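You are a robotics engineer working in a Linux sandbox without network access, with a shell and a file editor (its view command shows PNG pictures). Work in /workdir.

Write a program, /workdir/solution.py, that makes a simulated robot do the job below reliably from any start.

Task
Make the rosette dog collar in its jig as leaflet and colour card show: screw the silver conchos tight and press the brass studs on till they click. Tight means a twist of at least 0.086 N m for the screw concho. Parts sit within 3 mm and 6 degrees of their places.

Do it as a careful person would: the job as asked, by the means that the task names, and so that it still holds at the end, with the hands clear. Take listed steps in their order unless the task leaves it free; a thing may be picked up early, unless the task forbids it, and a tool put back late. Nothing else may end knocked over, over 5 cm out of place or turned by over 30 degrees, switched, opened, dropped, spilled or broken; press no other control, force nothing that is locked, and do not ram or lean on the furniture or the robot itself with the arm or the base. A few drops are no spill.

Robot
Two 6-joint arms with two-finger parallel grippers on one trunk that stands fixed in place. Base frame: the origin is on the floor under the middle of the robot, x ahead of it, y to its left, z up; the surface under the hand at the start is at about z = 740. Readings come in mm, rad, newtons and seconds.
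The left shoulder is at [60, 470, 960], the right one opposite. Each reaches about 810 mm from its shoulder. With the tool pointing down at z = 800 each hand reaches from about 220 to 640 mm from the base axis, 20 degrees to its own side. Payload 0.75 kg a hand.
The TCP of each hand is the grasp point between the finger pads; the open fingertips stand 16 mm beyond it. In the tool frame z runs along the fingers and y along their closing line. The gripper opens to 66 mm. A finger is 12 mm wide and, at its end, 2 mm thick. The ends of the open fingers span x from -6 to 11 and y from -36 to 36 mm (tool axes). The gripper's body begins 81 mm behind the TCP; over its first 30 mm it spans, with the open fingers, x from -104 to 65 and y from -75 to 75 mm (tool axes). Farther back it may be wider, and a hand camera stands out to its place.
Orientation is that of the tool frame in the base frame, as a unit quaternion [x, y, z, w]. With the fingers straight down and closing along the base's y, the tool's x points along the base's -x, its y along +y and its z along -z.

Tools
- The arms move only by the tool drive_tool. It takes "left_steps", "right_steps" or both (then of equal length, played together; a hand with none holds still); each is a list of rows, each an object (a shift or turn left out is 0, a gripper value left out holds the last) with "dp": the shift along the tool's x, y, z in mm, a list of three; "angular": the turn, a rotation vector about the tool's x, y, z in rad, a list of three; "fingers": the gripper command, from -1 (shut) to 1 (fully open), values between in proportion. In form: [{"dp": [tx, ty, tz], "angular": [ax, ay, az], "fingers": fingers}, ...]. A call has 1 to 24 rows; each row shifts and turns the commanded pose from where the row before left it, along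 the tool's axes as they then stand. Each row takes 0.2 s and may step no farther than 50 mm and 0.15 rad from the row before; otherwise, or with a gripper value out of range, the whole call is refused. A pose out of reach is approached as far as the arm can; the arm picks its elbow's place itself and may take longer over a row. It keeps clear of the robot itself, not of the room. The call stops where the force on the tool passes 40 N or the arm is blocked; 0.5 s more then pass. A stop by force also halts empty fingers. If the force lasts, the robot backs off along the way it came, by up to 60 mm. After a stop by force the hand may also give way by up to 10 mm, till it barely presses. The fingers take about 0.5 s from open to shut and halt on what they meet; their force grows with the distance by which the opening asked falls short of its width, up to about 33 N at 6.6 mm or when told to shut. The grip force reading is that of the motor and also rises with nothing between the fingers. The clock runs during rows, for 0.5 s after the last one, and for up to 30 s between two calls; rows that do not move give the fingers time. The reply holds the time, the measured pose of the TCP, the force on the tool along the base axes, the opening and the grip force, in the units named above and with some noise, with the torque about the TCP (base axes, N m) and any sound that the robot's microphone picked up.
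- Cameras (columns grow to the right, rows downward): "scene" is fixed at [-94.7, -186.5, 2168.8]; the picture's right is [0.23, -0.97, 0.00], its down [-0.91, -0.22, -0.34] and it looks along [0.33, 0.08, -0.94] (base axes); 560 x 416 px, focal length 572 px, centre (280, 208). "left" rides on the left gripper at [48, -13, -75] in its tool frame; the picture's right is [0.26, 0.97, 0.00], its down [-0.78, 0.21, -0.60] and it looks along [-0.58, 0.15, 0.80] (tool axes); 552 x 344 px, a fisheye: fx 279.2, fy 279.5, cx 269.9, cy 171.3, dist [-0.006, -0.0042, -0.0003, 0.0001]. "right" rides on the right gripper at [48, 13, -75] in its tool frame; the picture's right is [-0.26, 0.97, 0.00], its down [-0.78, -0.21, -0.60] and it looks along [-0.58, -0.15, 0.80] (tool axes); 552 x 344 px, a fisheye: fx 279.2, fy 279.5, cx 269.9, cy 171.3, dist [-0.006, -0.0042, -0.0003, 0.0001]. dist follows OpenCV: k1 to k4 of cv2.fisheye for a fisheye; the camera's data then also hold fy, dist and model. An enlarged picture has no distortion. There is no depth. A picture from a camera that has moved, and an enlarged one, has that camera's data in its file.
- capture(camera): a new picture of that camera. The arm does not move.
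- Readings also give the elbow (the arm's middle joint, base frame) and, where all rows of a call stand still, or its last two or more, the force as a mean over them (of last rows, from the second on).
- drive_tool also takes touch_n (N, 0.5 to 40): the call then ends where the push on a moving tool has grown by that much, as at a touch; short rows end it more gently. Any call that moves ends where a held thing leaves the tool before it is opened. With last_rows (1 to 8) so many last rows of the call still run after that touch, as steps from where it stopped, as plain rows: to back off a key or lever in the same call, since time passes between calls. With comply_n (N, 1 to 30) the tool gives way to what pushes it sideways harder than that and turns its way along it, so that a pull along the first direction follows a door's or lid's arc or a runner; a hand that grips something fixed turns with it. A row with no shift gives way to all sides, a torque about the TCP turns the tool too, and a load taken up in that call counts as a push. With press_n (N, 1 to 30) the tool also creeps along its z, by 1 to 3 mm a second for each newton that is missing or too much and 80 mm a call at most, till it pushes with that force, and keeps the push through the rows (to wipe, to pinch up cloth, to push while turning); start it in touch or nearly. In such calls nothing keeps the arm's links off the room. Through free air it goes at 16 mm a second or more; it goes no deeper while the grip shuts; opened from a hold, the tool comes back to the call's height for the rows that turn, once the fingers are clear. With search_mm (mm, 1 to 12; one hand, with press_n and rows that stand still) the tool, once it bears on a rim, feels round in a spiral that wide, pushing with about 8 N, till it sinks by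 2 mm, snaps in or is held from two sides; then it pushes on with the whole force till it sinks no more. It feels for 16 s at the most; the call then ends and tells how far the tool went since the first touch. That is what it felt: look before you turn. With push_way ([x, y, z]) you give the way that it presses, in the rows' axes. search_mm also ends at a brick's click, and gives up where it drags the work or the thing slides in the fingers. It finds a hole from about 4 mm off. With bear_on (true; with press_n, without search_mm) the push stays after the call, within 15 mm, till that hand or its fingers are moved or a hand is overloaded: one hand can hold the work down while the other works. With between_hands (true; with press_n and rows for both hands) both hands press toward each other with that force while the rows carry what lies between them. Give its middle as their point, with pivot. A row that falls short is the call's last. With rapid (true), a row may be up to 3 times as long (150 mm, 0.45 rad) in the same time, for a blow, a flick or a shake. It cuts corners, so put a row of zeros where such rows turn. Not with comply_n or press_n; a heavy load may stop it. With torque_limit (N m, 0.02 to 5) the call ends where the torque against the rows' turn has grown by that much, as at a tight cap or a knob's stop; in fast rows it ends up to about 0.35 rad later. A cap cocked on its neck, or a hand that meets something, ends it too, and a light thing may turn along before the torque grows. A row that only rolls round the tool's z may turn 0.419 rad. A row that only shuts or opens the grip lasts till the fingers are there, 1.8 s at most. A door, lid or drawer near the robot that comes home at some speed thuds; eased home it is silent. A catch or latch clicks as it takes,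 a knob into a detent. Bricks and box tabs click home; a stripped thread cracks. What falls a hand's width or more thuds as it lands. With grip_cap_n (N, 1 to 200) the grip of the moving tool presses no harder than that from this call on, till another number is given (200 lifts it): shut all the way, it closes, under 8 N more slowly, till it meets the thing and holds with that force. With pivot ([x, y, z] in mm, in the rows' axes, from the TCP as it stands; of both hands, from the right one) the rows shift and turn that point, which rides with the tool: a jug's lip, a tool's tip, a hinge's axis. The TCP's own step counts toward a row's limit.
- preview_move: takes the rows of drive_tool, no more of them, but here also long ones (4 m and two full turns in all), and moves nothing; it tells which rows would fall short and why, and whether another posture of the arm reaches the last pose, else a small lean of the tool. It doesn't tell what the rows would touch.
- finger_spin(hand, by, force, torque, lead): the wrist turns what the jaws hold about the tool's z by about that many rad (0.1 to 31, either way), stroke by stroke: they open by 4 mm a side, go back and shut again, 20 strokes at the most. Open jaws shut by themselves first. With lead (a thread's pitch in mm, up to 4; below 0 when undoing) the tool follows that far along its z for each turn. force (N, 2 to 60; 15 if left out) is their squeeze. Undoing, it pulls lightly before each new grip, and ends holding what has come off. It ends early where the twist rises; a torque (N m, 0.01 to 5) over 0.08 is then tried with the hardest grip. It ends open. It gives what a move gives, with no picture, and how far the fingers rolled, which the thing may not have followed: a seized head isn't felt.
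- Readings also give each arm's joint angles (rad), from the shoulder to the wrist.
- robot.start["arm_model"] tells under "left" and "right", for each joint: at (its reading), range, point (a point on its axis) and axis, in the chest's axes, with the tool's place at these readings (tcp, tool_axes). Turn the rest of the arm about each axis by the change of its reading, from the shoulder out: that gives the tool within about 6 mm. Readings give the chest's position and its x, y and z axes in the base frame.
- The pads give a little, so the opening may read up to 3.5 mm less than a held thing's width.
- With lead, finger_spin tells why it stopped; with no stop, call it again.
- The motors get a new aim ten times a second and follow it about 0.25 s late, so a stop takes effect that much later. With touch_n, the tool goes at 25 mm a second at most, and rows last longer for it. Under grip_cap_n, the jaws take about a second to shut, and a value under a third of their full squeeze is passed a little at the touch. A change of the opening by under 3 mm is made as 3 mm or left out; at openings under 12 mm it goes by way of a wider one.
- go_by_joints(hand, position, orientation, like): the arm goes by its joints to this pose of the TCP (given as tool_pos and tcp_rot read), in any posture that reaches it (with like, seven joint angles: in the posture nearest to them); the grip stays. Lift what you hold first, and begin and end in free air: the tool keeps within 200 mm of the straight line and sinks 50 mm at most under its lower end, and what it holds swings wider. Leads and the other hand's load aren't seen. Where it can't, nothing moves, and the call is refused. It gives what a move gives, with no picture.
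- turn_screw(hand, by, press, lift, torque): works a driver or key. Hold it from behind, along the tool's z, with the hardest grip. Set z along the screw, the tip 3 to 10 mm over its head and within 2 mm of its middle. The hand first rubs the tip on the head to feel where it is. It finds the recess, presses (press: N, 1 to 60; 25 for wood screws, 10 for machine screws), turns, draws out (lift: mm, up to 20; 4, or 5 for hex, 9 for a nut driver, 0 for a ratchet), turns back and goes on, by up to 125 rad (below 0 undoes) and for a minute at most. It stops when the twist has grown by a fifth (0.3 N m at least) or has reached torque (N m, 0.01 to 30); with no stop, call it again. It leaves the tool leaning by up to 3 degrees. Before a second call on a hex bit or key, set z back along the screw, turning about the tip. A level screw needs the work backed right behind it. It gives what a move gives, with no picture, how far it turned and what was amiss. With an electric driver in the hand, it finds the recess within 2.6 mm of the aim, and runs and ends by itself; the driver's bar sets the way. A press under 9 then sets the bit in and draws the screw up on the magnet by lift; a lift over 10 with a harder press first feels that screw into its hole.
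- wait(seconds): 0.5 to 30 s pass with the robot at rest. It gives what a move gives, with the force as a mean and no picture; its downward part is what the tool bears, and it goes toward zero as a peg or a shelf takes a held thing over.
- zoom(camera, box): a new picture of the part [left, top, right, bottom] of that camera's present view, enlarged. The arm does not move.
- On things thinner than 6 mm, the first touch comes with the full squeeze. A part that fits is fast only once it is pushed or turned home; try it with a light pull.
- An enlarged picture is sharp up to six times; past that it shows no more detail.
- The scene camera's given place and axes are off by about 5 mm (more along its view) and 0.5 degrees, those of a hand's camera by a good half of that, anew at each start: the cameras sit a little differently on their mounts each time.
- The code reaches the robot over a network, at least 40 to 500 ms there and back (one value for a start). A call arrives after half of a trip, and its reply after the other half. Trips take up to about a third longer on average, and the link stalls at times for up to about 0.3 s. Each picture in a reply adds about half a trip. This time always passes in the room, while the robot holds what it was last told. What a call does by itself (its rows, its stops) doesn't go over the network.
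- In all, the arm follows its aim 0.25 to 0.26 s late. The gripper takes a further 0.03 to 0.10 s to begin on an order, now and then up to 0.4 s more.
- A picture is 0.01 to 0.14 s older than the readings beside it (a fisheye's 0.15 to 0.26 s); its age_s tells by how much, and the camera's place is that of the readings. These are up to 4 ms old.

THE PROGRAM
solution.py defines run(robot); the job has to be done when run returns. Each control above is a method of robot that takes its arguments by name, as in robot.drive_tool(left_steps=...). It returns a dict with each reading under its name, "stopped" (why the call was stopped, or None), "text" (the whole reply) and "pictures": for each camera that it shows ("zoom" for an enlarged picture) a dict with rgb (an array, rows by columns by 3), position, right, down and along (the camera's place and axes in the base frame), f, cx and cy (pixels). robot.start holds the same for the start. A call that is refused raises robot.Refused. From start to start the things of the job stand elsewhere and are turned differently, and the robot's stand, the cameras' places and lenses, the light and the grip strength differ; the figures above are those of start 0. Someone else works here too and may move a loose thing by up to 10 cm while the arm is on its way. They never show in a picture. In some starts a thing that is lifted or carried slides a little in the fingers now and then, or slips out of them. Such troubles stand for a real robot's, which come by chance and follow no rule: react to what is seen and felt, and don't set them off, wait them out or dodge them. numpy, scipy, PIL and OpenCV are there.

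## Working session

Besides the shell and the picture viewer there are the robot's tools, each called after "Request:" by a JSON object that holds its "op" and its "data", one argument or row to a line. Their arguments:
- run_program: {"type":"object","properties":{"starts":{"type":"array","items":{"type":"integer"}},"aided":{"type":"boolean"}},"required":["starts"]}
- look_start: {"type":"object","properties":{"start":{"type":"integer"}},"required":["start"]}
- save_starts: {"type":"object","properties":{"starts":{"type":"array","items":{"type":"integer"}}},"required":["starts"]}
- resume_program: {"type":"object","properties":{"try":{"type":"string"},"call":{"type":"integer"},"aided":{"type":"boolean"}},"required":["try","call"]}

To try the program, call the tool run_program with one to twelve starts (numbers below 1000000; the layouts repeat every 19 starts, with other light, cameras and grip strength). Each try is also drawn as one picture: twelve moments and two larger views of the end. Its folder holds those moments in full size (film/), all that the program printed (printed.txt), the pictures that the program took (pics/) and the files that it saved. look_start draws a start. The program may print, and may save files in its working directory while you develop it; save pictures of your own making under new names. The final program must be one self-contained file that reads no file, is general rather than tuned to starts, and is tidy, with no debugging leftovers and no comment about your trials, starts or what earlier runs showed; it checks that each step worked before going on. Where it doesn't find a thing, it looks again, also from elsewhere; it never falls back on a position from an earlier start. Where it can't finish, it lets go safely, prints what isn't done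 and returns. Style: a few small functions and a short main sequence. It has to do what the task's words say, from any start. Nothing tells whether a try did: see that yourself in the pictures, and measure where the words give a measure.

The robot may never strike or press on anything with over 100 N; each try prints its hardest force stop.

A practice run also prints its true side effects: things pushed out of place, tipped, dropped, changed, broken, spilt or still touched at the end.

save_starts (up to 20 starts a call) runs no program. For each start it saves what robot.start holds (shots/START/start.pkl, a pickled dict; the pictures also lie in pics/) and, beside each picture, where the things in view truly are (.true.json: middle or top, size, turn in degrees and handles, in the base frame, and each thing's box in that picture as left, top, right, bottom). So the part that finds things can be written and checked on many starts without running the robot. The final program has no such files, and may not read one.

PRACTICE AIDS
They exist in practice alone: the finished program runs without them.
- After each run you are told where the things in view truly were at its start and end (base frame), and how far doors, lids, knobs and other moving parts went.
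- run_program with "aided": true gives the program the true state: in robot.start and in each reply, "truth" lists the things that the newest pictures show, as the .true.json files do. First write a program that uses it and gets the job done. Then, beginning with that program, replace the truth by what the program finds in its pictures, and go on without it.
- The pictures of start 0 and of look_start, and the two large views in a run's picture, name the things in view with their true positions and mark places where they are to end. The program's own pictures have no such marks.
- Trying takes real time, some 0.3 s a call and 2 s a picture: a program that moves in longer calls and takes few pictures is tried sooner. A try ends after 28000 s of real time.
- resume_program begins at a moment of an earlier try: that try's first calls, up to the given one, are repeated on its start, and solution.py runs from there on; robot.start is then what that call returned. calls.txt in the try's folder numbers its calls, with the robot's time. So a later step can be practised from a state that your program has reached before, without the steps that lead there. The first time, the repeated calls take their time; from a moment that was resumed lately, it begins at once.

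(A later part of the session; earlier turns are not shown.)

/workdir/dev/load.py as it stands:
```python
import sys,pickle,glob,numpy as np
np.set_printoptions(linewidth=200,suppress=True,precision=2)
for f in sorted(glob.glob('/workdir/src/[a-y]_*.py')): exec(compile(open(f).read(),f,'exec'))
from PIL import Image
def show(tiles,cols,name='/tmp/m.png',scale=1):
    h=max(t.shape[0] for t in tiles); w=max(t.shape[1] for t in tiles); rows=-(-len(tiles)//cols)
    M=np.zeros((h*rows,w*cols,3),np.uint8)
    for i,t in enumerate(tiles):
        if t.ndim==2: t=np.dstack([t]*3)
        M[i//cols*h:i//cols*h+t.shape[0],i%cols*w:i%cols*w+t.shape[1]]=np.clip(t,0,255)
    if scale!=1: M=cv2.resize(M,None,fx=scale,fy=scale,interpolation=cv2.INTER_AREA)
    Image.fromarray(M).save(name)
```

```bash
cd /workdir; cat src/e_survey.py src/f_bench.py src/g_strap.py
```

```text
# ---------------------------------------------------------------- finding things
# rim: height of the visible edge; period: turn after which the outline repeats; tint: against the table
Kind = namedtuple('Kind', 'radius rim height outline period tint')
LARGE, SMALL = (18.3, 3.6, 4, petals(19), PETAL), (13.0, 3.6, 4, petals(13.5), PETAL)
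KINDS = {'teal': Kind(*LARGE, (-1.18, -0.10)), 'yellow': Kind(*SMALL, (0.41, -1.28)),
         'red': Kind(*LARGE, (1.59, -0.20)), 'white': Kind(*SMALL, (0.25, -0.27)),
         'purple': Kind(*LARGE, (0.76, 0.53)), 'orange': Kind(*SMALL, (1.01, -0.74)),
         'concho': Kind(9.15, 7.0, 11, flutes(), FLUTE, (0.21, -0.18)),
         'stud': Kind(7.0, 8.0, 12, rings((6.96, 8)), 0, (0.40, -0.94))}
TINTS = np.float32([[1, 0], [-1, -1], [0, 1]])      # log red and log blue against log green


def table_tint(views, jig):
    """The table's colour as one camera sees it."""
    points = grid((jig[0] - 120, 0), (85, 450), 5, TABLE)
    tints = np.vstack([(v.sample(v.logs(), points) @ TINTS)[v.sees(points)] for v in views])
    warmth = tints[:, 0] - tints[:, 1]
    return np.median(tints[warmth < np.percentile(warmth, 60)], 0)


def likeness(tints, tint):
    """How well tints agree with a part's: its hue counts, less so its depth."""
    way, size = unit(np.array(tint)), norm(tint)
    depth, stray = tints @ way / size, tints @ (way[::-1] * [1, -1])
    return np.clip(np.minimum(4 * depth - 1.8, 6 - 3 * depth), 0, 1) * np.exp(-(stray / (0.1 + 0.15 * size)) ** 2)


def find_parts(views, name, floor, middle, half):
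    """Round things of a part's size and colour in a rectangle, as (score, place of the foot), best first."""
    kind, step = KINDS[name], 1.25
    points = grid(middle, half, step, floor + kind.rim)
    span = step * np.arange(-17, 18)
    spokes = span + 1j * span[:, None]
    ring = np.exp(-((abs(spokes) - kind.radius) / 0.8) ** 2)
    ring = ring / ring.sum() * np.exp(2j * np.angle(spokes))
    face = np.float32(abs(abs(spokes) - 0.6 * kind.radius) < 0.25 * kind.radius)
    total, weights = 0, 0.1
    for view in views:
        logs = view.sample(view.logs(0.5), points)
        field = edge_field(logs, 0.8, 1)
        roundness = cv2.filter2D(field[..., 0], -1, ring.real) + cv2.filter2D(field[..., 1], -1, ring.imag)
        colour = cv2.filter2D(likeness(logs @ TINTS - view.arm.table_tint, kind.tint), -1, face / face.sum())
        seen = cv2.erode(np.uint8(view.sees(points)), np.ones((int(2 * kind.radius / step),) * 2))
        weight = seen * ((view.eye[2] - floor) / norm(points - view.eye)) ** 6
        total = total + weight * cv2.dilate(roundness.clip(0) ** 2 * colour, np.ones((5, 5)))
        weights = weights + weight
    score = cv2.GaussianBlur(total / weights, (0, 0), 1.5)
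    rows, columns = np.nonzero((score > 0.05) & (score == cv2.dilate(score, np.ones((17, 17)))))
    return sorted(zip(score[rows, columns], points[rows, columns] - kind.rim * UP), key=lambda spot: -spot[0])


def find_post(view, guess):
    """How clearly a post shows from above, as a bright disc in a dark hole, and the place of its top."""
    points = grid(guess[:2], (10, 10), 0.1, guess[2] - 1.5)
    slopes = np.dstack(np.gradient(cv2.GaussianBlur(view.sample(view.logs(), points)[..., 0], (0, 0), 1.2)))
    slopes /= np.hypot(norm(slopes), 0.05)[..., None]
    span = 0.1 * np.arange(-26, 27)
    spokes = span[:, None] + 1j * span
    ring = np.exp(-((abs(spokes) - 2.1) / 0.15) ** 2)
    ring = -ring / ring.sum() * np.exp(1j * np.angle(spokes))
    score = (cv2.filter2D(slopes[..., 0], -1, ring.real) + cv2.filter2D(slopes[..., 1], -1, ring.imag))[26:-26, 26:-26]
    return score.max(), points[26:-26, 26:-26].reshape(-1, 3)[score.argmax()] + 1.5 * UP


def find_holes(view, z):
    """Places of the dark dots with a light, warm rim in a level plane."""
    points = grid(view.eye[:2], [1.2 * (view.eye[2] - z)] * 2, 1.0, z)
    logs = view.sample(view.logs(0.5), points)
    light = cv2.GaussianBlur(logs[..., 1], (0, 0), 1.0)
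    spokes = [(int(round(6.5 * np.cos(a))), int(round(6.5 * np.sin(a)))) for a in np.arange(12) * np.pi / 6]
    depth = cv2.GaussianBlur(np.min([np.roll(light, s, (0, 1)) for s in spokes], 0) - light, (0, 0), 1.0)
    rim = cv2.blur(logs @ TINTS - np.float32(view.arm.table_tint), (13, 13))
    dots = (depth > 0.3) & (depth == cv2.dilate(depth, np.ones((9, 9)))) & view.sees(points)
    return points[dots & (rim[..., 1] < -0.3) & (rim[..., 0] < 0.75)]


def find_strap(views, z):
    """The strap by its row of holes, as (holes seen, middle, direction toward the buckle's side)."""
    best = (0, None, None)
    for view in views:
        holes = find_holes(view, z)
        for a, b in itertools.permutations(holes, 2):
            if b[1] < a[1] or not 75 < norm(b - a) < 95:
                continue
            way = unit(b - a)
            for post in POSTS:
                misses = norm(a + np.outer(POSTS - post, way)[:, None] - holes).min(1)
                score = np.clip(1.5 - misses / 5, 0, 1).sum()
                if score > best[0]:
                    best = (score, a - post * way, way)
    return best


def bare_table(views, points):
    """Where the table's own colour shows."""
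    votes = weights = 0
    for view in views:
        tints = view.sample(view.logs(), points) @ TINTS - view.arm.table_tint
        weight = view.sees(points, 1.5) * ((view.eye[2] - TABLE) / norm(points - view.eye)) ** 4
        votes = votes + weight * ((tints[..., 0] - tints[..., 1] < 0.17) & (norm(tints) < 0.35))
        weights = weights + weight
    return votes > 0.4 * weights + 0.02


def card_heights(bare, points, jig):
    """Heights of the leaflet and the colour card, which lean back from their feet."""
    x, y = np.moveaxis(points[..., :2] - jig, -1, 0)
    beyond = (x > JIG_HALF + 8) | ((x > -30) & ((y < JIG_ENDS[0] - 12) | (y > JIG_ENDS[1] + 120)))
    covered = cv2.morphologyEx(np.uint8(beyond & ~bare), cv2.MORPH_OPEN, np.ones((17, 17)))
    covered = cv2.dilate(np.maximum.accumulate(covered, 0), np.ones((3, 3))) > 0
    foot = ndimage.minimum_filter1d(np.where(covered, x, 1e3).min(0), 41)
    return TABLE + covered * np.clip(10 + 1.7 * (x - foot), 0, 270)

# ---------------------------------------------------------------- the bench
class Part:
    """A round part: its kind, the place of its foot and, for a rosette, the yaw of its petals."""

    def __init__(self, name, place, score=1.0):
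        self.name, self.kind, self.place, self.score = name, KINDS[name], place, score
        self.flat, self.yaw = name not in ('concho', 'stud'), None

    def sight(self, view, reach, depth):
        """Measure the part anew in a view; gives how clearly it shows."""
        yaws = np.unique(self.kind.period * np.arange(6) / 6 if self.yaw is None else self.yaw + self.kind.period * np.r_[-1:2] / 13)
        fits = [(*find_round(view, self.kind.outline, self.place, reach, depth, yaw), yaw) for yaw in yaws]
        clarity, self.place, self.yaw = max(fits, key=lambda fit: fit[0])
        return clarity


class Bench:
    """The two arms and what is known of the things on the table."""
    DECK = (178, 836)       # front edge and top of the robot's own deck
    LOOKS = ((-100, 130, 920, -5), (-60, 130, 865, -22), (-80, 230, 865, 15), (-70, 150, 865, -58),
             (-60, 170, 815, -10), (-130, 20, 935, -25))       # from the jig: x, y, height, heading

    def __init__(self, robot):
        self.arms = [Arm(robot, side) for side in ('left', 'right')]
        self.jig = np.array([430.0, 0])
        self.low = np.full(CELLS.shape[:2], TABLE)
        self.parts, self.mounted, self.views = [], {}, []
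        self.recent, self.refused = np.array([400.0, 0, TABLE]), robot.Refused
        self.assume_leaflet()

    def assume_leaflet(self):
        self.tall = np.clip(TABLE + 1.7 * (CELLS[..., 0] - self.jig[0] - 30), TABLE, TABLE + 270)

    def post(self, index):
        return np.array([self.jig[0], self.jig[1] + POSTS[index], POST_TOPS[index]])

    def on_jig(self, points, margin=0):
        x, y = np.moveaxis(points[..., :2] - self.jig, -1, 0)
        return (abs(x) < JIG_HALF + margin) & (y > JIG_ENDS[0] - margin) & (y < JIG_ENDS[1] + margin)

    def floor(self, point):
        return COLLAR if self.on_jig(point) else TABLE

    def heights(self, without=(0, 0)):
        """How high things stand, with a slope round the low ones; those at one place may be left out."""
        low = self.low.copy()
        things = [(self.post(i), 2, 0) for i in range(len(POSTS))]
        things += [(part.place, part.kind.radius, part.kind.height) for part in (*self.parts, *self.mounted.values())]
        for place, radius, height in things:
            if norm(place[:2] - without[:2]) > 8:
                inside = norm(CELLS[..., :2] - place[:2]) < radius + 1
                low[inside] = np.maximum(low[inside], place[2] + height)
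        for _ in range(5):
            low = np.maximum(low, cv2.dilate(low, np.ones((3, 3))) - 6)
        return np.maximum(np.where(CELLS[..., 0] < self.DECK[0], self.DECK[1], low), self.tall)

    def park(self, arm):
        out = np.sign(arm.chain.shoulder[1])
        q = np.array([0.1 * out, -0.25, 1.75, arm.q[3] / 2, 1.2, arm.q[5]])
        if np.abs(q - arm.q)[:3].max() > 0.15:
            travel(arm, q, self.heights())

    def park_all(self):
        for arm in self.arms:
            self.park(arm)

    def stand_clear(self):
        """After a trouble, take the load off a hand that is low, open it and lift it."""
        for arm in self.arms:
            if arm.true_pose()[0][2] < CLEAR - 4:
                with contextlib.suppress(Trouble, self.refused):
                    arm.bear(0)
                    arm.grip(min(66, max(arm.width + 6, 24)))
                    rise(arm)

    def use(self, arm):
        """Get the other arm out of the way."""
        self.park(self.arms[arm is self.arms[0]])

    def look_from(self, arm, tip, heading):
        """A picture from above a place, as near to a heading as the arm can."""
        heights = self.heights()
        for more in (0, 40, 80):
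            ways = postures(arm, tip + more * UP, heights + 15, 66, LEANS[:1])
            if ways:
                self.use(arm)
                way = min(ways, key=lambda way: 0.3 * way.cost + abs(wrapped(way.heading - heading)))
                travel(arm, way.q, heights)
                return arm.look()

    def find_jig(self):
        for place in ((390, 130, 925), (430, 60, 990), (340, 60, 940)):
            for arm, out in zip(self.arms, (1, -1)):
                view = self.look_from(arm, np.array(place) * [1, out, 1], 0)
                seen = view and spot_jig(view, (500, 0), 130)
                if seen:
                    self.jig = seen[0]
                    return self.assume_leaflet()
        raise Trouble('the jig was not found')

    def learn(self):
        """Find the jig, calibrate arms and cameras on it and chart the table."""
        self.find_jig()
        views = []
        for arm, out in zip(self.arms, (1, -1)):
            for x, y, z, heading in self.LOOKS:
                views.append(self.look_from(arm, np.r_[self.jig + [x, out * y], z], out * np.radians(heading)))
                seen = views[-1] and len(views) < 3 and spot_jig(views[-1], self.jig, 90)
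                self.jig = seen[0] if seen else self.jig
            views += self.look_round(arm)
        views = list(filter(None, views))
        self.jig = calibrate(self.arms, views, self.jig)
        self.chart(views)
        self.tall = card_heights(self.bare, CELLS, self.jig)
        self.scan(views, (self.jig[0] - 40, 0), (210, 580))
        self.views = views

    def look_round(self, arm):
        out = np.sign(arm.chain.shoulder[1])
        return [self.look_from(arm, np.array([self.jig[0] + x, out * y, 935]), out * heading)
                for x, y, heading in ((-170, 260, 0), (-170, 440, 0.3), (-40, 400, 0.3))]

    def chart(self, views):
        """Note where the table is bare, and how high the jig, the board and the rest stand."""
        self.bare = bare_table(views, CELLS)
        labels, _ = ndimage.label(~self.bare & ~self.on_jig(CELLS, 4))
        large = (np.bincount(labels.ravel()) > 110)[labels] & (labels > 0)
        self.low = np.where(large, TABLE + 18, TABLE)
        self.low[self.on_jig(CELLS)] = COLLAR

    def scan(self, views, middle, half):
        """Replace what is known of the loose parts in a rectangle by what some views show."""
        spots = [Part(name, place, score) for name, kind in KINDS.items()
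                 for floor in ((TABLE, PINS) if kind.height < 5 else (TABLE,))
                 for score, place in find_parts(views, name, floor, middle, half) if score > 0.18]
        in_view = lambda part: (np.all(abs(part.place[:2] - middle) < np.array(half) - 20) and any(
            view.sees(part.place + circle(part.kind.radius + 6, 12)[0], 0.7).all() for view in views))
        known, self.parts = self.parts, []
        for part in sorted(spots, key=lambda part: -part.score) + [part for part in known if not in_view(part)]:
            apart = all(norm((part.place - other.place)[:2]) > 13 for other in self.parts)
            if apart and not self.on_jig(part.place) and cell_values(self.tall, part.place) < TABLE + 25:
                self.parts.append(part)

    def roam(self):
        """Views of the table from place after place, beginning near where something was last handled."""
        spots = grid((self.jig[0] - 100, 0), (70, 450), 140, 860).reshape(-1, 3)
        for spot in sorted(spots, key=lambda spot: norm(spot - self.recent)):
            view = self.look_from(self.arms[int(spot[1] < 0)], spot, 0.4 * np.sign(spot[1]))
            if view:
                yield view

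    def find(self, name):
        """The loose parts of a kind; where none is known, the arms look for one."""
        views = self.roam()
        while not any(part.name == name for part in self.parts):
            view = next(views, None)
            require(view, f'no loose {name} part is to be seen')
            self.scan([view], view.eye[:2], (170, 170))
        return [part for part in self.parts if part.name == name]

# ---------------------------------------------------------------- the strap
def long_outline(edges, ends, rings):
    """Straight edges along y, each (x, z), and rings on the middle line, each (y, z, radius)."""
    ys = np.arange(*ends, 2.5)
    parts = [(np.c_[0 * ys + x, ys, 0 * ys + z], np.outer(ys * 0 + 1, [0, 1, 0])) for x, z in edges]
    parts += [(circle(r, 20)[0] + [0, y, z], circle(r, 20)[1]) for y, z, r in rings]
    return tuple(map(np.vstack, zip(*parts)))


STRAP = long_outline([(-12, 0), (12, 0)], (-166, 167), [(y, 0, 3.1) for y in POSTS])


def find_long(view, outline, middle, axes, reach):
    """Middle and axes of the strap or the jig, starting from a guess, and how clearly it shows."""
    points, along = middle + outline[0] @ axes.T, outline[1] @ axes.T
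    shown = view.sees(points, 1.0)
    if shown.sum() < 30:
        return middle, axes, 0
    points, along = points[shown], along[shown]
    pivot = middle + axes[:, 1] * ((points.mean(0) - middle) @ axes[:, 1])
    ways = np.array([axes[:, 0], axes[:, 1], unit(view.eye - pivot)])
    swing = 1 / (1.5 * norm(points.std(0)))

    def moved(x, points=points):
        x = np.pad(x, (0, 5 - len(x)))
        twist = turn(swing * (x[2] * UP + x[4] * axes[:, 0]))
        return pivot + x[[0, 1, 3]] @ ways + (points - pivot) @ twist.T

    x, _ = match(view, moved, along, (0, 0, 0), (reach, reach, min(reach, 3)), nodes=13)
    x, clarity = match(view, moved, along, np.r_[x, 0, 0], (0.5, 0.5, 0.5, 3, 3), nodes=7)
    return moved(x, middle), (moved(x, middle + axes.T) - moved(x, middle)).T, clarity


def sight_collar(bench, view):
    """Middle and axes of the collar's top as this view has them."""
    edges = [(s * JIG_HALF, TABLE if s * (view.eye[0] - bench.jig[0]) > JIG_HALF else RAIL) for s in (-1, 1)]
    edges = np.array(edges + [(-16.5, RAIL), (16.5, RAIL)]) - [0, COLLAR]
    outline = long_outline(edges, (-220, 180), [(y, z - COLLAR - 1.5, 2.1) for y, z in zip(POSTS, POST_TOPS)] * 2)
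    middle, axes, clarity = find_long(view, outline, np.r_[bench.jig, COLLAR], np.eye(3), 5)
    require(clarity > 0.5, 'the collar does not show in the jig')
    return middle, axes


def locate_strap(bench):
    """Middle and axes of the strap's top, on its rest or on the table; it is looked for unless just seen."""
    views, bench.views = bench.views, []
    more = bench.roam()
    while True:
        holes, middle, way = max((find_strap(views, z) for z in (PINS, TABLE + 4)), key=lambda found: found[0])
        if holes >= 5:
            bench.recent = middle
            return middle, rz(np.arctan2(-way[0], way[1]))
        views = [next(more, None)]
        require(views[0], 'the strap is not to be seen')


def strap_grip(bench, middle, axes):
    """The best way to take the strap that also serves over the jig: arm, place along it, tool axes in its frame."""
    heights, grips = bench.heights(), []
    for arm, out in zip(bench.arms, (1, -1)):
        heading = np.arctan2(*(-out * axes[1::-1, 1]))
        for along, lean in itertools.product(out * np.array([-42.5, -21, 0, 21, 42.5, 64, 85, 125]), LEANS):
            there = postures(arm, middle + along * axes[:, 1] - 6 * UP, heights, 38, [lean], [heading])
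            here = postures(arm, np.r_[bench.jig + [0, along], COLLAR + 1], heights, 32, [lean], [-out * np.pi / 2])
            if there and here:
                grips.append((there[0].cost + here[0].cost + (along / 90) ** 2, arm, along, here[0].axes))
    require(grips, 'no hand can bring the strap to the jig')
    return min(grips, key=lambda grip: grip[0])[1:]


def take_strap(bench, arm, middle, axes, along, tool):
    """Come down on the strap, looking on the way, and grip it by its edges; gives its pose in the tool's frame."""
    def pose(gap):
        tip = middle + along * axes[:, 1] - 6.5 * UP
        return np.r_[tip[:2], max(tip[2], bench.floor(tip) + 0.5) + gap], rz(rotvec(axes)[2]) @ tool

    approach(arm, *pose(45), bench.heights(), 38)
    for reach, gap in ((8, 14), (3, 3)):
        middle, axes, clarity = find_long(arm.look(), STRAP, middle, axes, reach)
        require(clarity > 0.6, 'the strap is not where it was')
        arm.glide(*pose(gap))
    arm.settle(*pose(3), 1.0)
    arm.descend(pose(0)[0][2])
    require(20 < arm.grip(0) < 26, 'the strap is not in the fingers')
    tip, tool = arm.true_pose()
    return tool.T @ (middle - tip), tool.T @ axes


def strap_in_hand(arm, offset, skew):
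    """The strap's middle and axes in the tool's frame, measured anew."""
    view = arm.look()
    middle, axes, clarity = find_long(view, STRAP, view.tip + view.tool @ offset, view.tool @ skew, 4)
    require(clarity > 0.55 and arm.width > 20, 'the strap has slipped')
    return view.tool.T @ (middle - view.tip), view.tool.T @ axes


def thread_strap(arm, offset, skew, seat, lie):
    """Carry the held strap over the collar and lower it onto the posts."""
    pose = lambda gap: (seat + (4 + gap) * lie[:, 2] - lie @ skew.T @ offset, lie @ skew.T)
    arm.glide(np.r_[arm.true_pose()[0][:2], COLLAR + 28])
    for gap in (28, 23):
        offset, skew = strap_in_hand(arm, offset, skew)
        arm.glide(*pose(gap))
    offset, skew = strap_in_hand(arm, offset, skew)
    thread(arm, *pose(POST_TOPS.max() - COLLAR))
    require(arm.descend(pose(3)[0][2]) < 3 or arm.descend(pose(3)[0][2]) < 3, 'the strap does not go down its posts')


def lay_strap(bench):
    """Measure the posts with the empty hand, then fetch the strap and lay it on them."""
    middle, axes = locate_strap(bench)
    arm, along, tool = strap_grip(bench, middle, axes)
    bench.use(arm)
    approach(arm, np.r_[bench.jig + [0, along], COLLAR + 24], tool, bench.heights(), 38)
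    seat, lie = sight_collar(bench, arm.look())
    offset, skew = take_strap(bench, arm, middle, axes, along, tool)
    tip, tool = arm.true_pose()
    try:
        thread_strap(arm, offset, skew, seat, lie)
    except Trouble:
        if arm.grip(0) > 15:
            arm.glide(np.r_[arm.true_pose()[0][:2], COLLAR + 32])
            arm.glide(np.r_[tip[:2], COLLAR + 32], tool)
            arm.glide(tip + 2 * UP, tool)
        raise
    finally:
        arm.grip(32)
    arm.glide(arm.true_pose()[0] + 24 * UP)
    middle, axes, clarity = find_long(arm.look(), STRAP, seat + 4 * UP, lie, 3)
    ends = middle - seat - 4 * UP + np.outer([-150, 150], axes[:, 1] - lie[:, 1])
    require(clarity > 0.5 and norm(ends * [1, 1, 0.6]).max() < 3, 'the strap does not lie flat on its posts')
```

```bash
cd /workdir; cat src/h_carry.py src/i_fit.py src/z_main.py dev/hook.py
```

```text
# ---------------------------------------------------------------- carrying round parts
def grip_point(part):
    """Fingertips go a little under a rosette, and stay a little over the foot of the other parts."""
    return part.place + (-1.0 if part.flat else 2.5) * UP


def ways_at(bench, arm, part):
    """An arm's postures for holding a part where it is."""
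    return postures(arm, grip_point(part), bench.heights(part.place), 2 * part.kind.radius + 11)


def pair_ways(part, takes, puts):
    """The best postures for taking a part and putting it down level, as (cost, take, put); petals end along the strap."""
    def cost(take, put):
        skew = (part.yaw + put.heading - take.heading) / PETAL if part.flat and part.yaw is not None else 0
        return take.cost + put.cost + 0.12 * np.abs(take.q - put.q)[3:].sum() + 4 * abs(skew - round(skew))

    pairs = [(cost(take, put), take, put) for take in takes for put in puts if take.lean == put.lean]
    return min(pairs, key=lambda pair: pair[0], default=None)


def choose_ways(bench, arm, part, puts):
    pair = pair_ways(part, ways_at(bench, arm, part), puts)
    require(pair, f'the {part.name} part is out of reach')
    return pair[1:]


def look_at(bench, arm, part, way):
    """See from above whether a part is still where it was, and what lies round it."""
    bench.use(arm)
    approach(arm, np.r_[part.place[:2], CLEAR + 8], way.axes, bench.heights(), 66)
    view = arm.look()
    bench.parts.remove(part)
    bench.recent = part.place
    bench.scan([view], part.place[:2], (130, 130))
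    near = [other for other in bench.parts if other.name == part.name and norm((other.place - part.place)[:2]) < 25]
    require(near, f'the {part.name} part is not where it was')
    part = near[0]
    if part.flat:
        part.place += (view.eye - part.place) * ((TABLE + PINS) / 2 - part.place[2]) / (view.eye[2] - part.place[2])
    if part.sight(view, 4, 13 if part.flat else 0.1) < 0.5:
        bench.parts.remove(part)
        raise Trouble(f'what lies there is no {part.name} part')
    return part


class Hold:
    """A part in a hand. As a context, it lays the part on the table when something goes wrong."""

    def __init__(self, bench, arm, part, way):
        """Come down on the part, measuring it on the way, and grip it."""
        self.bench, self.arm, self.part, self.way, size = bench, arm, part, way, 2 * part.kind.radius
        approach(arm, part.place + (part.kind.height + 6) * UP, way.axes, bench.heights(), size + 11)
        view = arm.zoom(part.place + 4 * UP, size / 2 + 7)
        require(part.sight(view, 3, 7 if part.flat else 3) > 0.6, f'the {part.name} part has moved')
        arm.settle(grip_point(part) + 3 * UP, way.axes, 1.0)
        arm.descend(grip_point(part)[2])
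        require(-4 < arm.grip(0) - size < 2, f'the {part.name} part is not in the fingers')
        bench.parts.remove(part)
        self.note()
        self.offset[1] = 0

    def __enter__(self):
        return self

    def __exit__(self, failure, *_):
        if failure and self.arm.width < 2 * self.part.kind.radius + 4 and self.arm.grip(0) > 3:
            rise(self.arm)
            self.lay_down(*free_spot(self.bench, self.arm, self.part, [self.way]))

    def note(self):
        tip, axes = self.arm.true_pose()
        self.offset, self.skew = axes.T @ (self.part.place - tip), self.part.yaw - heading_of(axes)

    def reckon(self):
        """Bring the part's place and yaw up to date with the hand's."""
        tip, axes = self.arm.true_pose()
        self.part.place, self.part.yaw = tip + axes @ self.offset, self.skew + heading_of(axes)
        return self.part

    def sight(self):
        """Measure anew how the part sits in the fingers."""
        part = self.reckon()
        clarity = part.sight(self.arm.zoom(part.place + 4 * UP, part.kind.radius + 7), 3.5, 3)
        require(clarity > 0.3 and abs(self.arm.width + 1 - 2 * part.kind.radius) < 3, f'the {part.name} part has slipped')
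        self.note()

    def pose(self, foot, way):
        return foot - way.axes @ self.offset, way.axes

    def hover(self, foot, way):
        """Carry the part to above a place and see how it sits."""
        approach(self.arm, *self.pose(np.r_[foot[:2], HOVER], way), self.bench.heights())
        self.arm.glide(*self.pose(foot + 7 * UP, way))
        self.sight()

    def let_go(self):
        self.arm.bear(0)
        self.arm.grip(2 * self.part.kind.radius + 9)
        return self.reckon()

    def lay_down(self, spot, way):
        approach(self.arm, *self.pose(spot + 6 * UP, way), self.bench.heights())
        self.arm.descend(self.pose(spot - 3 * UP, way)[0][2])
        self.let_go().place[2] = TABLE
        self.bench.parts.append(self.part)


def free_spot(bench, arm, part, takes, serves=lambda laid: True):
    """A clear place between the arms where a part may be laid, and the posture for that."""
    room = 2 * ndimage.distance_transform_edt(bench.bare & (bench.heights(part.place) <= TABLE))
    spots = grid((bench.jig[0] - 130, 0), (80, 260), 10, TABLE).reshape(-1, 3)
    reach = np.max([norm((spots - other.chain.shoulder)[:, :2]) for other in bench.arms], 0)
    costs = np.maximum(reach, 580) + 10 * np.maximum(0, part.kind.radius + 28 - cell_values(room, spots))
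    for spot in spots[np.argsort(costs)[:150:3]]:
        laid = Part(part.name, spot)
        pair = pair_ways(laid, takes, ways_at(bench, arm, laid))
        if pair and serves(laid):
            return spot, pair[2]
    raise Trouble('there is no room to lay a part down')


def bring_near(bench, name, puts):
    """A part and an arm that can both take it and put it; if need be, it is first laid where that can be done."""
    plan = lambda arm, part: pair_ways(part, ways_at(bench, arm, part), puts[arm]) if puts[arm] else None
    for _ in range(3):
        choices = list(itertools.product(bench.arms, bench.find(name)))
        plans = [(pair, arm, part) for arm, part in choices if (pair := plan(arm, part))]
        if plans:
            pair, arm, part = min(plans, key=lambda choice: choice[0][0] - choice[2].score)
            return look_at(bench, arm, part, pair[1]), arm
        plans = [(ways[0], arm, part) for arm, part in choices if (ways := ways_at(bench, arm, part))]
        require(plans, f'no hand reaches a {name} part')
        way, arm, part = min(plans, key=lambda choice: choice[0].cost - choice[2].score)
        part = look_at(bench, arm, part, way)
        spot, put = free_spot(bench, arm, part, ways_at(bench, arm, part), lambda laid: any(plan(a, laid) for a in bench.arms))
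        with Hold(bench, arm, part, choose_ways(bench, arm, part, [put])[0]) as hold:
            hold.lay_down(spot, put)
    raise Trouble(f'no hand can bring a {name} part to its post')


def view_post(bench, arm, index, way):
    """An enlarged picture from straight above a post, in a given posture, and the post's top as far as the strap tells it."""
    top = bench.post(index)
    aside = way.axes @ (arm.lens.mount + arm.camera_shift - TIP) * [1, 1, 0]
    tips = [np.r_[(top - share * aside)[:2], HOVER + 6] for share in (1, 0.6, 0.2)]
    bench.use(arm)
    approach(arm, max(tips, key=lambda tip: min(joint_room(arm.solve(tip, way.axes)), 0)), way.axes, bench.heights(), 52)
    view = arm.zoom(top, 24)
    strap = np.r_[top[:2], COLLAR + 4]
    points, along = long_outline([(-12, 0), (12, 0)], (-30, 31), [])
    ways = np.array([[1, 0, 0], unit(view.eye - strap)])
    x, clarity = match(view, lambda x: strap + x[:2] @ ways + points @ rz(x[2]).T, along, (0, 0, 0), (5, 4, 0.03))
    require(clarity > 0.2, f'the strap does not show at post {index + 1}')
    return view, top + x[:2] @ ways


def fetch(bench, name, index, puts):
    """Measure a post with the empty hand and take a part for it; puts lists each arm's postures there.

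    Gives the hold, the post's top and the posture."""
    part, arm = bring_near(bench, name, puts)
    take, put = choose_ways(bench, arm, part, puts[arm])
    clarity, top = find_post(*view_post(bench, arm, index, put))
    require(clarity > 0.45, f'post {index + 1} does not show')
    part = look_at(bench, arm, part, take)
    alike = [way for way in puts[arm] if way.lean == put.lean and abs(way.heading - put.heading) < 0.11]
    take, put = choose_ways(bench, arm, part, alike)
    return Hold(bench, arm, part, take), top, put


def post_ways(bench, name, index):
    """Each arm's postures for putting a part on a post."""
    part = Part(name, bench.post(index) - 4 * UP)
    return {arm: ways_at(bench, arm, part) for arm in bench.arms}


def check_mounted(bench, view, name, index, foot, depth):
    """Find a part on its post, near where its foot should be; one that is not there no longer counts as mounted."""
    part = bench.mounted.pop((name, index))
    part.place, part.yaw = foot, None
    part.sight(view, 3.5, depth)
    clarity = part.sight(view, 1, 1.5)
    require(clarity > 0.5 and norm((part.place - foot)[:2]) < 3, f'the {name} part does not sit on post {index + 1}')
    bench.mounted[name, index] = part
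    return part

# ---------------------------------------------------------------- rosettes
def fit_rosette(bench, name, index, layer):
    """Thread a rosette on its post, with a petal along the strap as on the card."""
    hold, top, way = fetch(bench, name, index, post_ways(bench, name, index))
    arm, seat = hold.arm, top + (COLLAR + 4 * layer - POST_TOPS[index]) * UP
    with hold:
        hold.hover(top, way)
        thread(arm, *hold.pose(top, way))
        arm.descend(hold.pose(seat + 2.5 * UP, way)[0][2])
    bench.mounted[name, index] = hold.let_go()
    arm.glide(top + 12 * UP)
    rosette = check_mounted(bench, arm.zoom(seat, hold.part.kind.radius + 7), name, index, seat, 5)
    require(abs(rosette.place[2] - seat[2]) < 3, f'the {name} rosette does not lie flat')


# ---------------------------------------------------------------- conchos
def best_stroke(bench, arm, index):
    """An arm's best clockwise stroke on a concho, as (cost, its postures), or None.

    The strokes end halfway between two flutes, so that it shows whether the concho has followed."""
    tip, strokes = bench.post(index) - 1.5 * UP, []
    ways = {(way.lean, way.heading): way for way in postures(arm, tip, bench.heights(tip), 30)}
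    for lean, steps, first in itertools.product(LEANS, (11, 19, 26), range(26, len(HEADINGS))):
        run = [ways.get((lean, HEADINGS[first - step])) for step in range(steps + 1)]
        if all(run) and np.abs(np.diff([way.q for way in run], axis=0)).max() < 0.2:
            strokes.append((max(way.cost for way in run) + 20 / steps, run))
    return min(strokes, key=lambda stroke: stroke[0], default=None)


def swing(arm, tip, way, opening, force=0, **options):
    """Work the fingers, then turn the hand about the upright through its fingertips, bearing down meanwhile."""
    start, axes = arm.true_pose()
    sweep = wrapped(way.heading - heading_of(axes))
    shares = eased(int(abs(sweep) / 0.1) + 2)
    path = [arm.solve(start + s * (tip - start), leaning(way.heading - (1 - s) * sweep, way.lean)) for s in shares]
    arm.follow([arm.q] + path, opening, np.r_[0, [force] * (len(path) - 1), 0] if force else None, **options)


def has_caught(hold, run):
    """Whether a held concho has taken its thread: then it does not follow a turn backward."""
    arm, part = hold.arm, hold.part
    swing(arm, arm.true_pose()[0], run[0], 0, 4)
    carried, part.yaw = hold.reckon().yaw, None
    part.sight(arm.zoom(part.place + 8 * UP, 16), 2, 1)
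    caught = abs(wrapped(part.yaw - carried, FLUTE)) > FLUTE / 4
    hold.note()
    swing(arm, arm.true_pose()[0], run[-1 if caught else 4], 0, 4)
    return caught


def start_concho(bench, index, strokes):
    """Set a concho on its post and give it a first turn."""
    hold, top, way = fetch(bench, 'concho', index, {arm: [strokes[arm][1][4]] if strokes[arm] else [] for arm in bench.arms})
    with hold:
        hold.hover(top, way)
        thread(hold.arm, *hold.pose(top, way), 2, lambda: has_caught(hold, strokes[hold.arm][1]))
    bench.mounted['concho', index] = hold.let_go()


def tighten(bench, arm, index, first, last):
    """Screw a concho down stroke by stroke, till the fingers slip on it with more than the twist that is asked."""
    view, top = view_post(bench, arm, index, last)
    concho = check_mounted(bench, view, 'concho', index, top - 2.5 * UP, 4)
    sight = lambda: check_mounted(bench, arm.zoom(concho.place + 8 * UP, 20), 'concho', index, concho.place, 3).place
    arm.grip(30)
    arm.settle(np.r_[concho.place[:2], top[2] - 1.5], last.axes, 1.2)
    end = sight()
    swing(arm, arm.true_pose()[0], first, 30)
    drift = end - sight()
    level, stuck = top[2] - 1.5 - drift[2], 0
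    for _ in range(int(16 * 2 * np.pi / (first.heading - last.heading))):
        tip, yaw = np.r_[concho.place[:2], level], concho.yaw
        if norm(arm.true_pose()[0] - tip) > 2:
            arm.settle(tip, first.axes, 1.2)
        swing(arm, np.r_[tip[:2], arm.true_pose()[0][2]] + drift, last, 0, 4)
        gripped = arm.width > 16
        swing(arm, tip, first, 30)
        down = sight()[2] < level - 1.5
        stuck = stuck + 1 if gripped and down and abs(wrapped(concho.yaw - yaw, FLUTE)) < FLUTE / 5 else 0
        if stuck == 3:
            return
    raise Trouble(f'the concho on post {index + 1} does not get tight')


def fit_concho(bench, index):
    strokes = {arm: best_stroke(bench, arm, index) for arm in bench.arms}
    require(any(strokes.values()), f'no hand can turn a concho on post {index + 1}')
    if ('concho', index) not in bench.mounted:
        start_concho(bench, index, strokes)
    arm = min(filter(strokes.get, strokes), key=lambda arm: strokes[arm][0])
    tighten(bench, arm, index, strokes[arm][1][0], strokes[arm][1][-1])


# ---------------------------------------------------------------- studs
def press_stud(bench, arm, index, way):
    """Press on a stud's dome with the nearly shut fingers, ever harder, till it clicks."""
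    view, top = view_post(bench, arm, index, way)
    stud = check_mounted(bench, view, 'stud', index, top - 3.5 * UP, 2)
    dome, clicks = stud.place + stud.kind.height * UP, arm.clicks
    arm.grip(5)
    arm.settle(dome + 3 * UP, way.axes)
    arm.descend(dome[2] - 1, 6)
    for force in range(10, 31, 4):
        if arm.clicks == clicks:
            arm.bear(force)
    arm.bear(0)
    require(arm.clicks > clicks, f'the stud on post {index + 1} does not click')


def fit_stud(bench, index):
    puts = post_ways(bench, 'stud', index)
    if ('stud', index) not in bench.mounted:
        hold, top, way = fetch(bench, 'stud', index, puts)
        clicks = hold.arm.clicks
        with hold:
            hold.hover(top, way)
            thread(hold.arm, *hold.pose(top, way))
        bench.mounted['stud', index] = hold.let_go()
        if hold.arm.clicks > clicks:
            return
    arm = min(filter(puts.get, puts), key=lambda arm: puts[arm][0].cost)
    press_stud(bench, arm, index, puts[arm][0])

# ---------------------------------------------------------------- the job
STEPS = ([('face strap', lay_strap, ())]
         + [(f'large {name} rosette', fit_rosette, (name, index, 1)) for name, index in zip(('teal', 'red', 'purple'), LONG)]
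         + [(f'small {name} rosette', fit_rosette, (name, index, 2)) for name, index in zip(('yellow', 'white', 'orange'), LONG)]
         + [(f'concho on post {index + 1}', fit_concho, (index,)) for index in LONG]
         + [(f'stud on post {index + 1}', fit_stud, (index,)) for index in range(len(POSTS)) if index not in LONG])


def attempt(bench, title, step, arguments, tries=6):
    """Do a step, afresh after each trouble; tells whether it is done."""
    for _ in range(tries):
        try:
            step(bench, *arguments)
            return True
        except (Trouble, bench.refused) as trouble:
            print(f'{title}: {trouble}')
            bench.stand_clear()
    return False


def run(robot):
    bench = Bench(robot)
    left = [('survey of the bench', Bench.learn, ())] + STEPS
    while left and attempt(bench, *left[0]):
        left.pop(0)
    attempt(bench, 'clearing the hands', Bench.park_all, ())
    print('Not done: ' + ', '.join(title for title, *_ in left) if left else 'The collar is done.')

import pickle, time, builtins
np.set_printoptions(linewidth=200,suppress=True,precision=2)
LOG=[]; TAG=['']; TRUTH=[None]; CALLS=[0]; QUIET=[0]; NOW=[0]; _T=open('trace.txt','w')
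def tr(*a): builtins.print(f'#{CALLS[0]}',*a,file=_T,flush=True)
def print(*a): tr('***',*a); builtins.print(f'#{CALLS[0]}',*a)
_View=View.__init__
def _init(s,picture,arm):
    _View(s,picture,arm); pic=dict(picture); pic['rgb']=cv2.imencode('.jpg',picture['rgb'],[cv2.IMWRITE_JPEG_QUALITY,95,cv2.IMWRITE_JPEG_SAMPLING_FACTOR,cv2.IMWRITE_JPEG_SAMPLING_FACTOR_444])[1]
    LOG.append(('pic',arm.side,dict(picture=pic,q=s.q,width=s.width,errors=arm.errors.copy(),shift=arm.camera_shift.copy(),tint=arm.table_tint,tag=TAG[0],truth=TRUTH[0],call=CALLS[0])))
View.__init__=_init
_play=Arm.play
def _pl(s,aims,*a,**k):
    try: _play(s,aims,*a,**k)
    finally: LOG.append(('play',s.side,dict(aim=s.aim.copy(),q=s.q.copy(),tip=s.true_pose()[0],force=s.reply[s.side+'_force'],torque=s.reply[s.side+'_wrist_torque'],call=CALLS[0],tag=TAG[0],width=s.width,errors=s.errors,bias=s.bias.copy())))
Arm.play=_pl
_fp=find_post
def find_post(view,guess):
    r=_fp(view,guess); tr('post',r[1],'d',r[1]-guess,'c %.2f'%r[0]); LOG.append(('round',CALLS[0],guess,rings((0.95,0),(2.1,-1.5)),0,r)); return r
_sight=Part.sight
def _si(s,view,*a):
    g=s.place; c=_sight(s,view,*a)
    tr('sight',s.name,'fish' if view.fisheye else 'zoom',s.place,'d',s.place-g,'yaw %.1f c %.2f'%(np.degrees(s.yaw),c)); LOG.append(('round',CALLS[0],g,s.kind.outline,s.yaw,(c,s.place))); return c
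Part.sight=_si
def _long(f):
    def g(view,o,m,ax,*a,**k):
        r=f(view,o,m,ax,*a,**k); tr('long','strap' if o is STRAP else 'jig',r[0],'d',r[0]-m,np.degrees(rotvec(r[1]@ax.T)),'c %.2f'%r[2]); return r
    return g
find_long=_long(find_long)
_settle=Arm.settle
def _se(s,place,axes,*a,**k):
    c=CALLS[0]
    try: _settle(s,place,axes,*a,**k)
    finally: p,R=s.true_pose(); tr('settle',s.side,CALLS[0]-c,'calls',p-place,'%.1f deg q2 %.2f'%(np.degrees(norm(rotvec(R@axes.T))),s.q[2]))
Arm.settle=_se
_descend=Arm.descend
def _de(s,z,*a,**k):
    p0=s.true_pose()[0]; r=_descend(s,z,*a,**k); tr('descend by %.1f'%(p0[2]-z),s.true_pose()[0]-np.r_[p0[:2],z]); return r
Arm.descend=_de
_rub=Arm.rub
def _ru(s,m,r,f): _rub(s,m,r,f); tr('RUB',r,s.true_pose()[0]-m)
Arm.rub=_ru
_thread=thread
def thread(arm,tip,*a):
    try: _thread(arm,tip,*a)
    finally: tr('thread end',arm.true_pose()[0]-tip)
_vp=view_post
def view_post(b,arm,i,way):
    v,t=_vp(b,arm,i,way); tr('level',i,arm.side,'h %.0f l %.0f'%(np.degrees(way.heading),np.degrees(way.lean)),t-b.post(i)); return v,t
_hc=has_caught
def has_caught(h,r): c=_hc(h,r); tr('caught',c); return c
_bear=Arm.bear
def _be(s,f):
    _bear(s,f)
    if f: tr('bear',f,s.true_pose()[0],s.reply[s.side+'_force'])
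Arm.bear=_be
_ld=Hold.lay_down
def _l(s,spot,way): tr('LAY DOWN',s.part.name,spot); _ld(s,spot,way)
Hold.lay_down=_l
class Spy:
    def __init__(s,r): s.r=r; s.start=r.start; s.Refused=r.Refused; TRUTH[0]=r.start.get('truth')
    def __getattr__(s,n):
        def f(**k):
            r=getattr(s.r,n)(**k); CALLS[0]+=1; NOW[0]=r.get('t',NOW[0])
            if r.get('truth'): TRUTH[0]=r['truth']
            if n not in('capture','zoom'):
                ex=[l[:200] for l in r['text'].split('\n') if not l.startswith(('t:','left','right','chest','stop'))or 'reach' in l or 'short' in l]
                if r['stopped'] or ex: tr('!!',(r['stopped'] or '')[:150],ex)
            return r
        return f
def save(): pickle.dump(LOG,open('log.pkl','wb'))
def truth(name,near=None):
    T=[t for t in TRUTH[0] or [] if name in t['name']]
    if near is None: return T
    t=min(T,key=lambda t:norm(np.array(t['centre'][:2])-near[:2])); return t['centre'],t['yaw'],t['tilt']
def checkpoint(B,name=None):
    pk=lambda p:(p.name,p.place,p.score,p.yaw)
    st=dict(calls=CALLS[0],name=name,bench={k:v for k,v in vars(B).items() if k not in('arms','parts','mounted','views','refused')},parts=[pk(p) for p in B.parts],mounted={k:pk(p) for k,p in B.mounted.items()},
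            arms=[{k:v for k,v in vars(a).items() if k not in('robot','chain','lens')}|dict(chain_=vars(a.chain),lens_={k:v for k,v in vars(a.lens).items() if k!='arm'}) for a in B.arms])
    import gzip; pickle.dump(st,gzip.open(f'state{CALLS[0]}.pkl','wb',1))
def restore(robot,path):
    import gzip; st=pickle.load(gzip.open(path,'rb')); CALLS[0]=st['calls']; B=Bench.__new__(Bench); vars(B).update(st['bench']); B.arms=[]; B.views=[]; B.refused=robot.Refused
    def mk(d): p=Part(*d[:3]); p.yaw=d[3]; return p
    B.parts=[mk(d) for d in st['parts']]; B.mounted={k:mk(d) for k,d in st['mounted'].items()}
    for d in st['arms']:
        a=Arm.__new__(Arm); a.chain=Chain.__new__(Chain); vars(a.chain).update(d.pop('chain_')); a.lens=View.__new__(View); vars(a.lens).update(d.pop('lens_')); a.lens.arm=a; vars(a).update(d); a.robot=robot; B.arms.append(a)
    return B,st['name']
_attempt=attempt
def attempt(bench,title,*a):
    TAG[0]=title; tr('=====',title,'t %.0f cpu %.0f'%(NOW[0],time.process_time())); checkpoint(bench,title)
    try: return _attempt(bench,title,*a)
    finally: save()
def resume(robot,path,only=None):
    B,name=restore(robot,path); left=STEPS[[s[0] for s in STEPS].index(name):][:only]
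    while left and attempt(B,*left[0]): left.pop(0)
    B.park_all()
_run=run
def run(robot):
    robot=Spy(robot)
    try: globals().get('main',_run)(robot)
    finally: save(); print('t %.0f cpu %.0f'%(NOW[0],time.process_time()))
```

```bash
cd /workdir; ls dev tools runs | head -120; cat dev/ov.py dev/pl.py
```

```text
dev:
arm0.py
e1.py
e10.py
e11.py
e12.py
e13.py
e14.py
e15.py
e16.py
e17.py
e18.py
e19.py
e2.py
e20.py
e21.py
e22.py
e23.py
e24.py
e3.py
e4.py
e5.py
e6.py
e7.py
e8.py
e9.py
fake.py
fit0.py
hook.py
k1.py
kin.py
lib0.py
load.py
ov.py
pl.py
sv.py
t1.py
t2.py
t20.py
t21.py
t22.py
t23.py
t24.py
t25.py
t26.py
t27.py
t28.py
t3.py
t4.py
t5.py
t6.py
t7.py
t8.py
t9.py
v1.py
x1.py

runs:
002_start3
003_start13
004_start13
005_start13
006_start13
007_start8
008_start8
009_start2
010_start5
011_start1
011_start20
011_start8
012_start8
013_start8
014_start8
015_start1
015_start8
016_start4
017_start8
018_start4
018_start8
019_start0
019_start1
019_start2
019_start3
019_start4
019_start5
019_start6
019_start7
019_start8
019_start9
020_start10
020_start11
020_start12
020_start13
020_start14
020_start15
020_start16
020_start17
020_start18
021_start11
022_start11
023_start11
023_start13
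023_start4
023_start8
024_start11
025_start11
026_start11
027_start11
027_start8
028_start19
028_start21
028_start22
028_start24
028_start25
028_start26
028_start28
028_start29
029_start8
030_start8
031_start8
# python3 dev/ov.py run calls|tag=..|post [size] : pictures with the fitted outlines drawn
exec(open('/workdir/dev/load.py').read())
class Fake:
    def __init__(s,start): s.start=start
def views(run):
    L=pickle.load(open(f'/workdir/runs/{run}/log.pkl','rb')); i=int(run.split('start')[1]); st=pickle.load(open(f'/workdir/shots/{i%19}/start.pkl','rb'))
    out=[]
    for l in L:
        if l[0]=='pic':
            a=Arm(Fake(st),l[1]); d=l[2]; d['picture']['rgb']=d['picture']['rgb'] if d['picture']['rgb'].ndim==3 else cv2.imdecode(d['picture']['rgb'],1); a.q=d['q']; a.width=d['width']; a.errors=d['errors']; a.camera_shift=d['shift']; a.table_tint=d.get('tint'); v=View(d['picture'],a); v.tag=d['tag']; v.call=d['call']; v.fits=[]; v.truth=d['truth']; out.append(v)
        if l[0]=='round': out[-1].fits.append(l[2:])
    return out
def draw(v,size=400):
    im=v.rgb.copy()
    for g,o,yaw,(c,p) in v.fits:
        for u in v.project(p+o[0][::2]@rz(yaw or 0).T): cv2.circle(im,tuple(int(round(k)) for k in u),1 if not v.fisheye else 0,(0,255,0),-1)
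    im=cv2.resize(im,None,fx=size/552,fy=size/552,interpolation=cv2.INTER_AREA)
    cv2.putText(im,f'{v.call} {v.tag} '+' '.join('%.2f'%f[3][0] for f in v.fits),(4,14),0,.5,(255,255,255),1); return im
if __name__=='__main__':
    tiles=[]; size=int(sys.argv[3]) if len(sys.argv)>3 else 400
    for run in sys.argv[1].split(','):
        for v in views(run):
            w=sys.argv[2]
            if (w=='post' and any(len(f[1][0])==144 and f[1][0][0,0]<1 for f in v.fits)) or (w.startswith('tag=') and v.tag in w[4:].split(',')) or str(v.call) in w.split(','): tiles.append(draw(v,size))
    print(len(tiles)); n=1640//size; show(tiles[:n*n],n)
import pickle,numpy as np,sys
np.set_printoptions(linewidth=200,suppress=True,precision=1)
L=pickle.load(open(f'/workdir/runs/{sys.argv[1]}/log.pkl','rb'))
R=[tuple(map(int,a.split('-'))) for a in sys.argv[2:]]
last={}
for l in L:
    if l[0]=='play':
        p=l[2]; o=last.get(l[1],p); last[l[1]]=p
        if any(a<=p['call']<=b for a,b in R): print(p['call'],l[1][0],'daim',1000*(p['aim']-o['aim']),'dq',1000*(p['q']-o['q']),'lead',1000*(p['aim']-p['q'])[:3],'bias',1000*p['bias'][1:3],'tip',p['tip'],'F',np.array(p['force']).round(),'w',p['width'])
```

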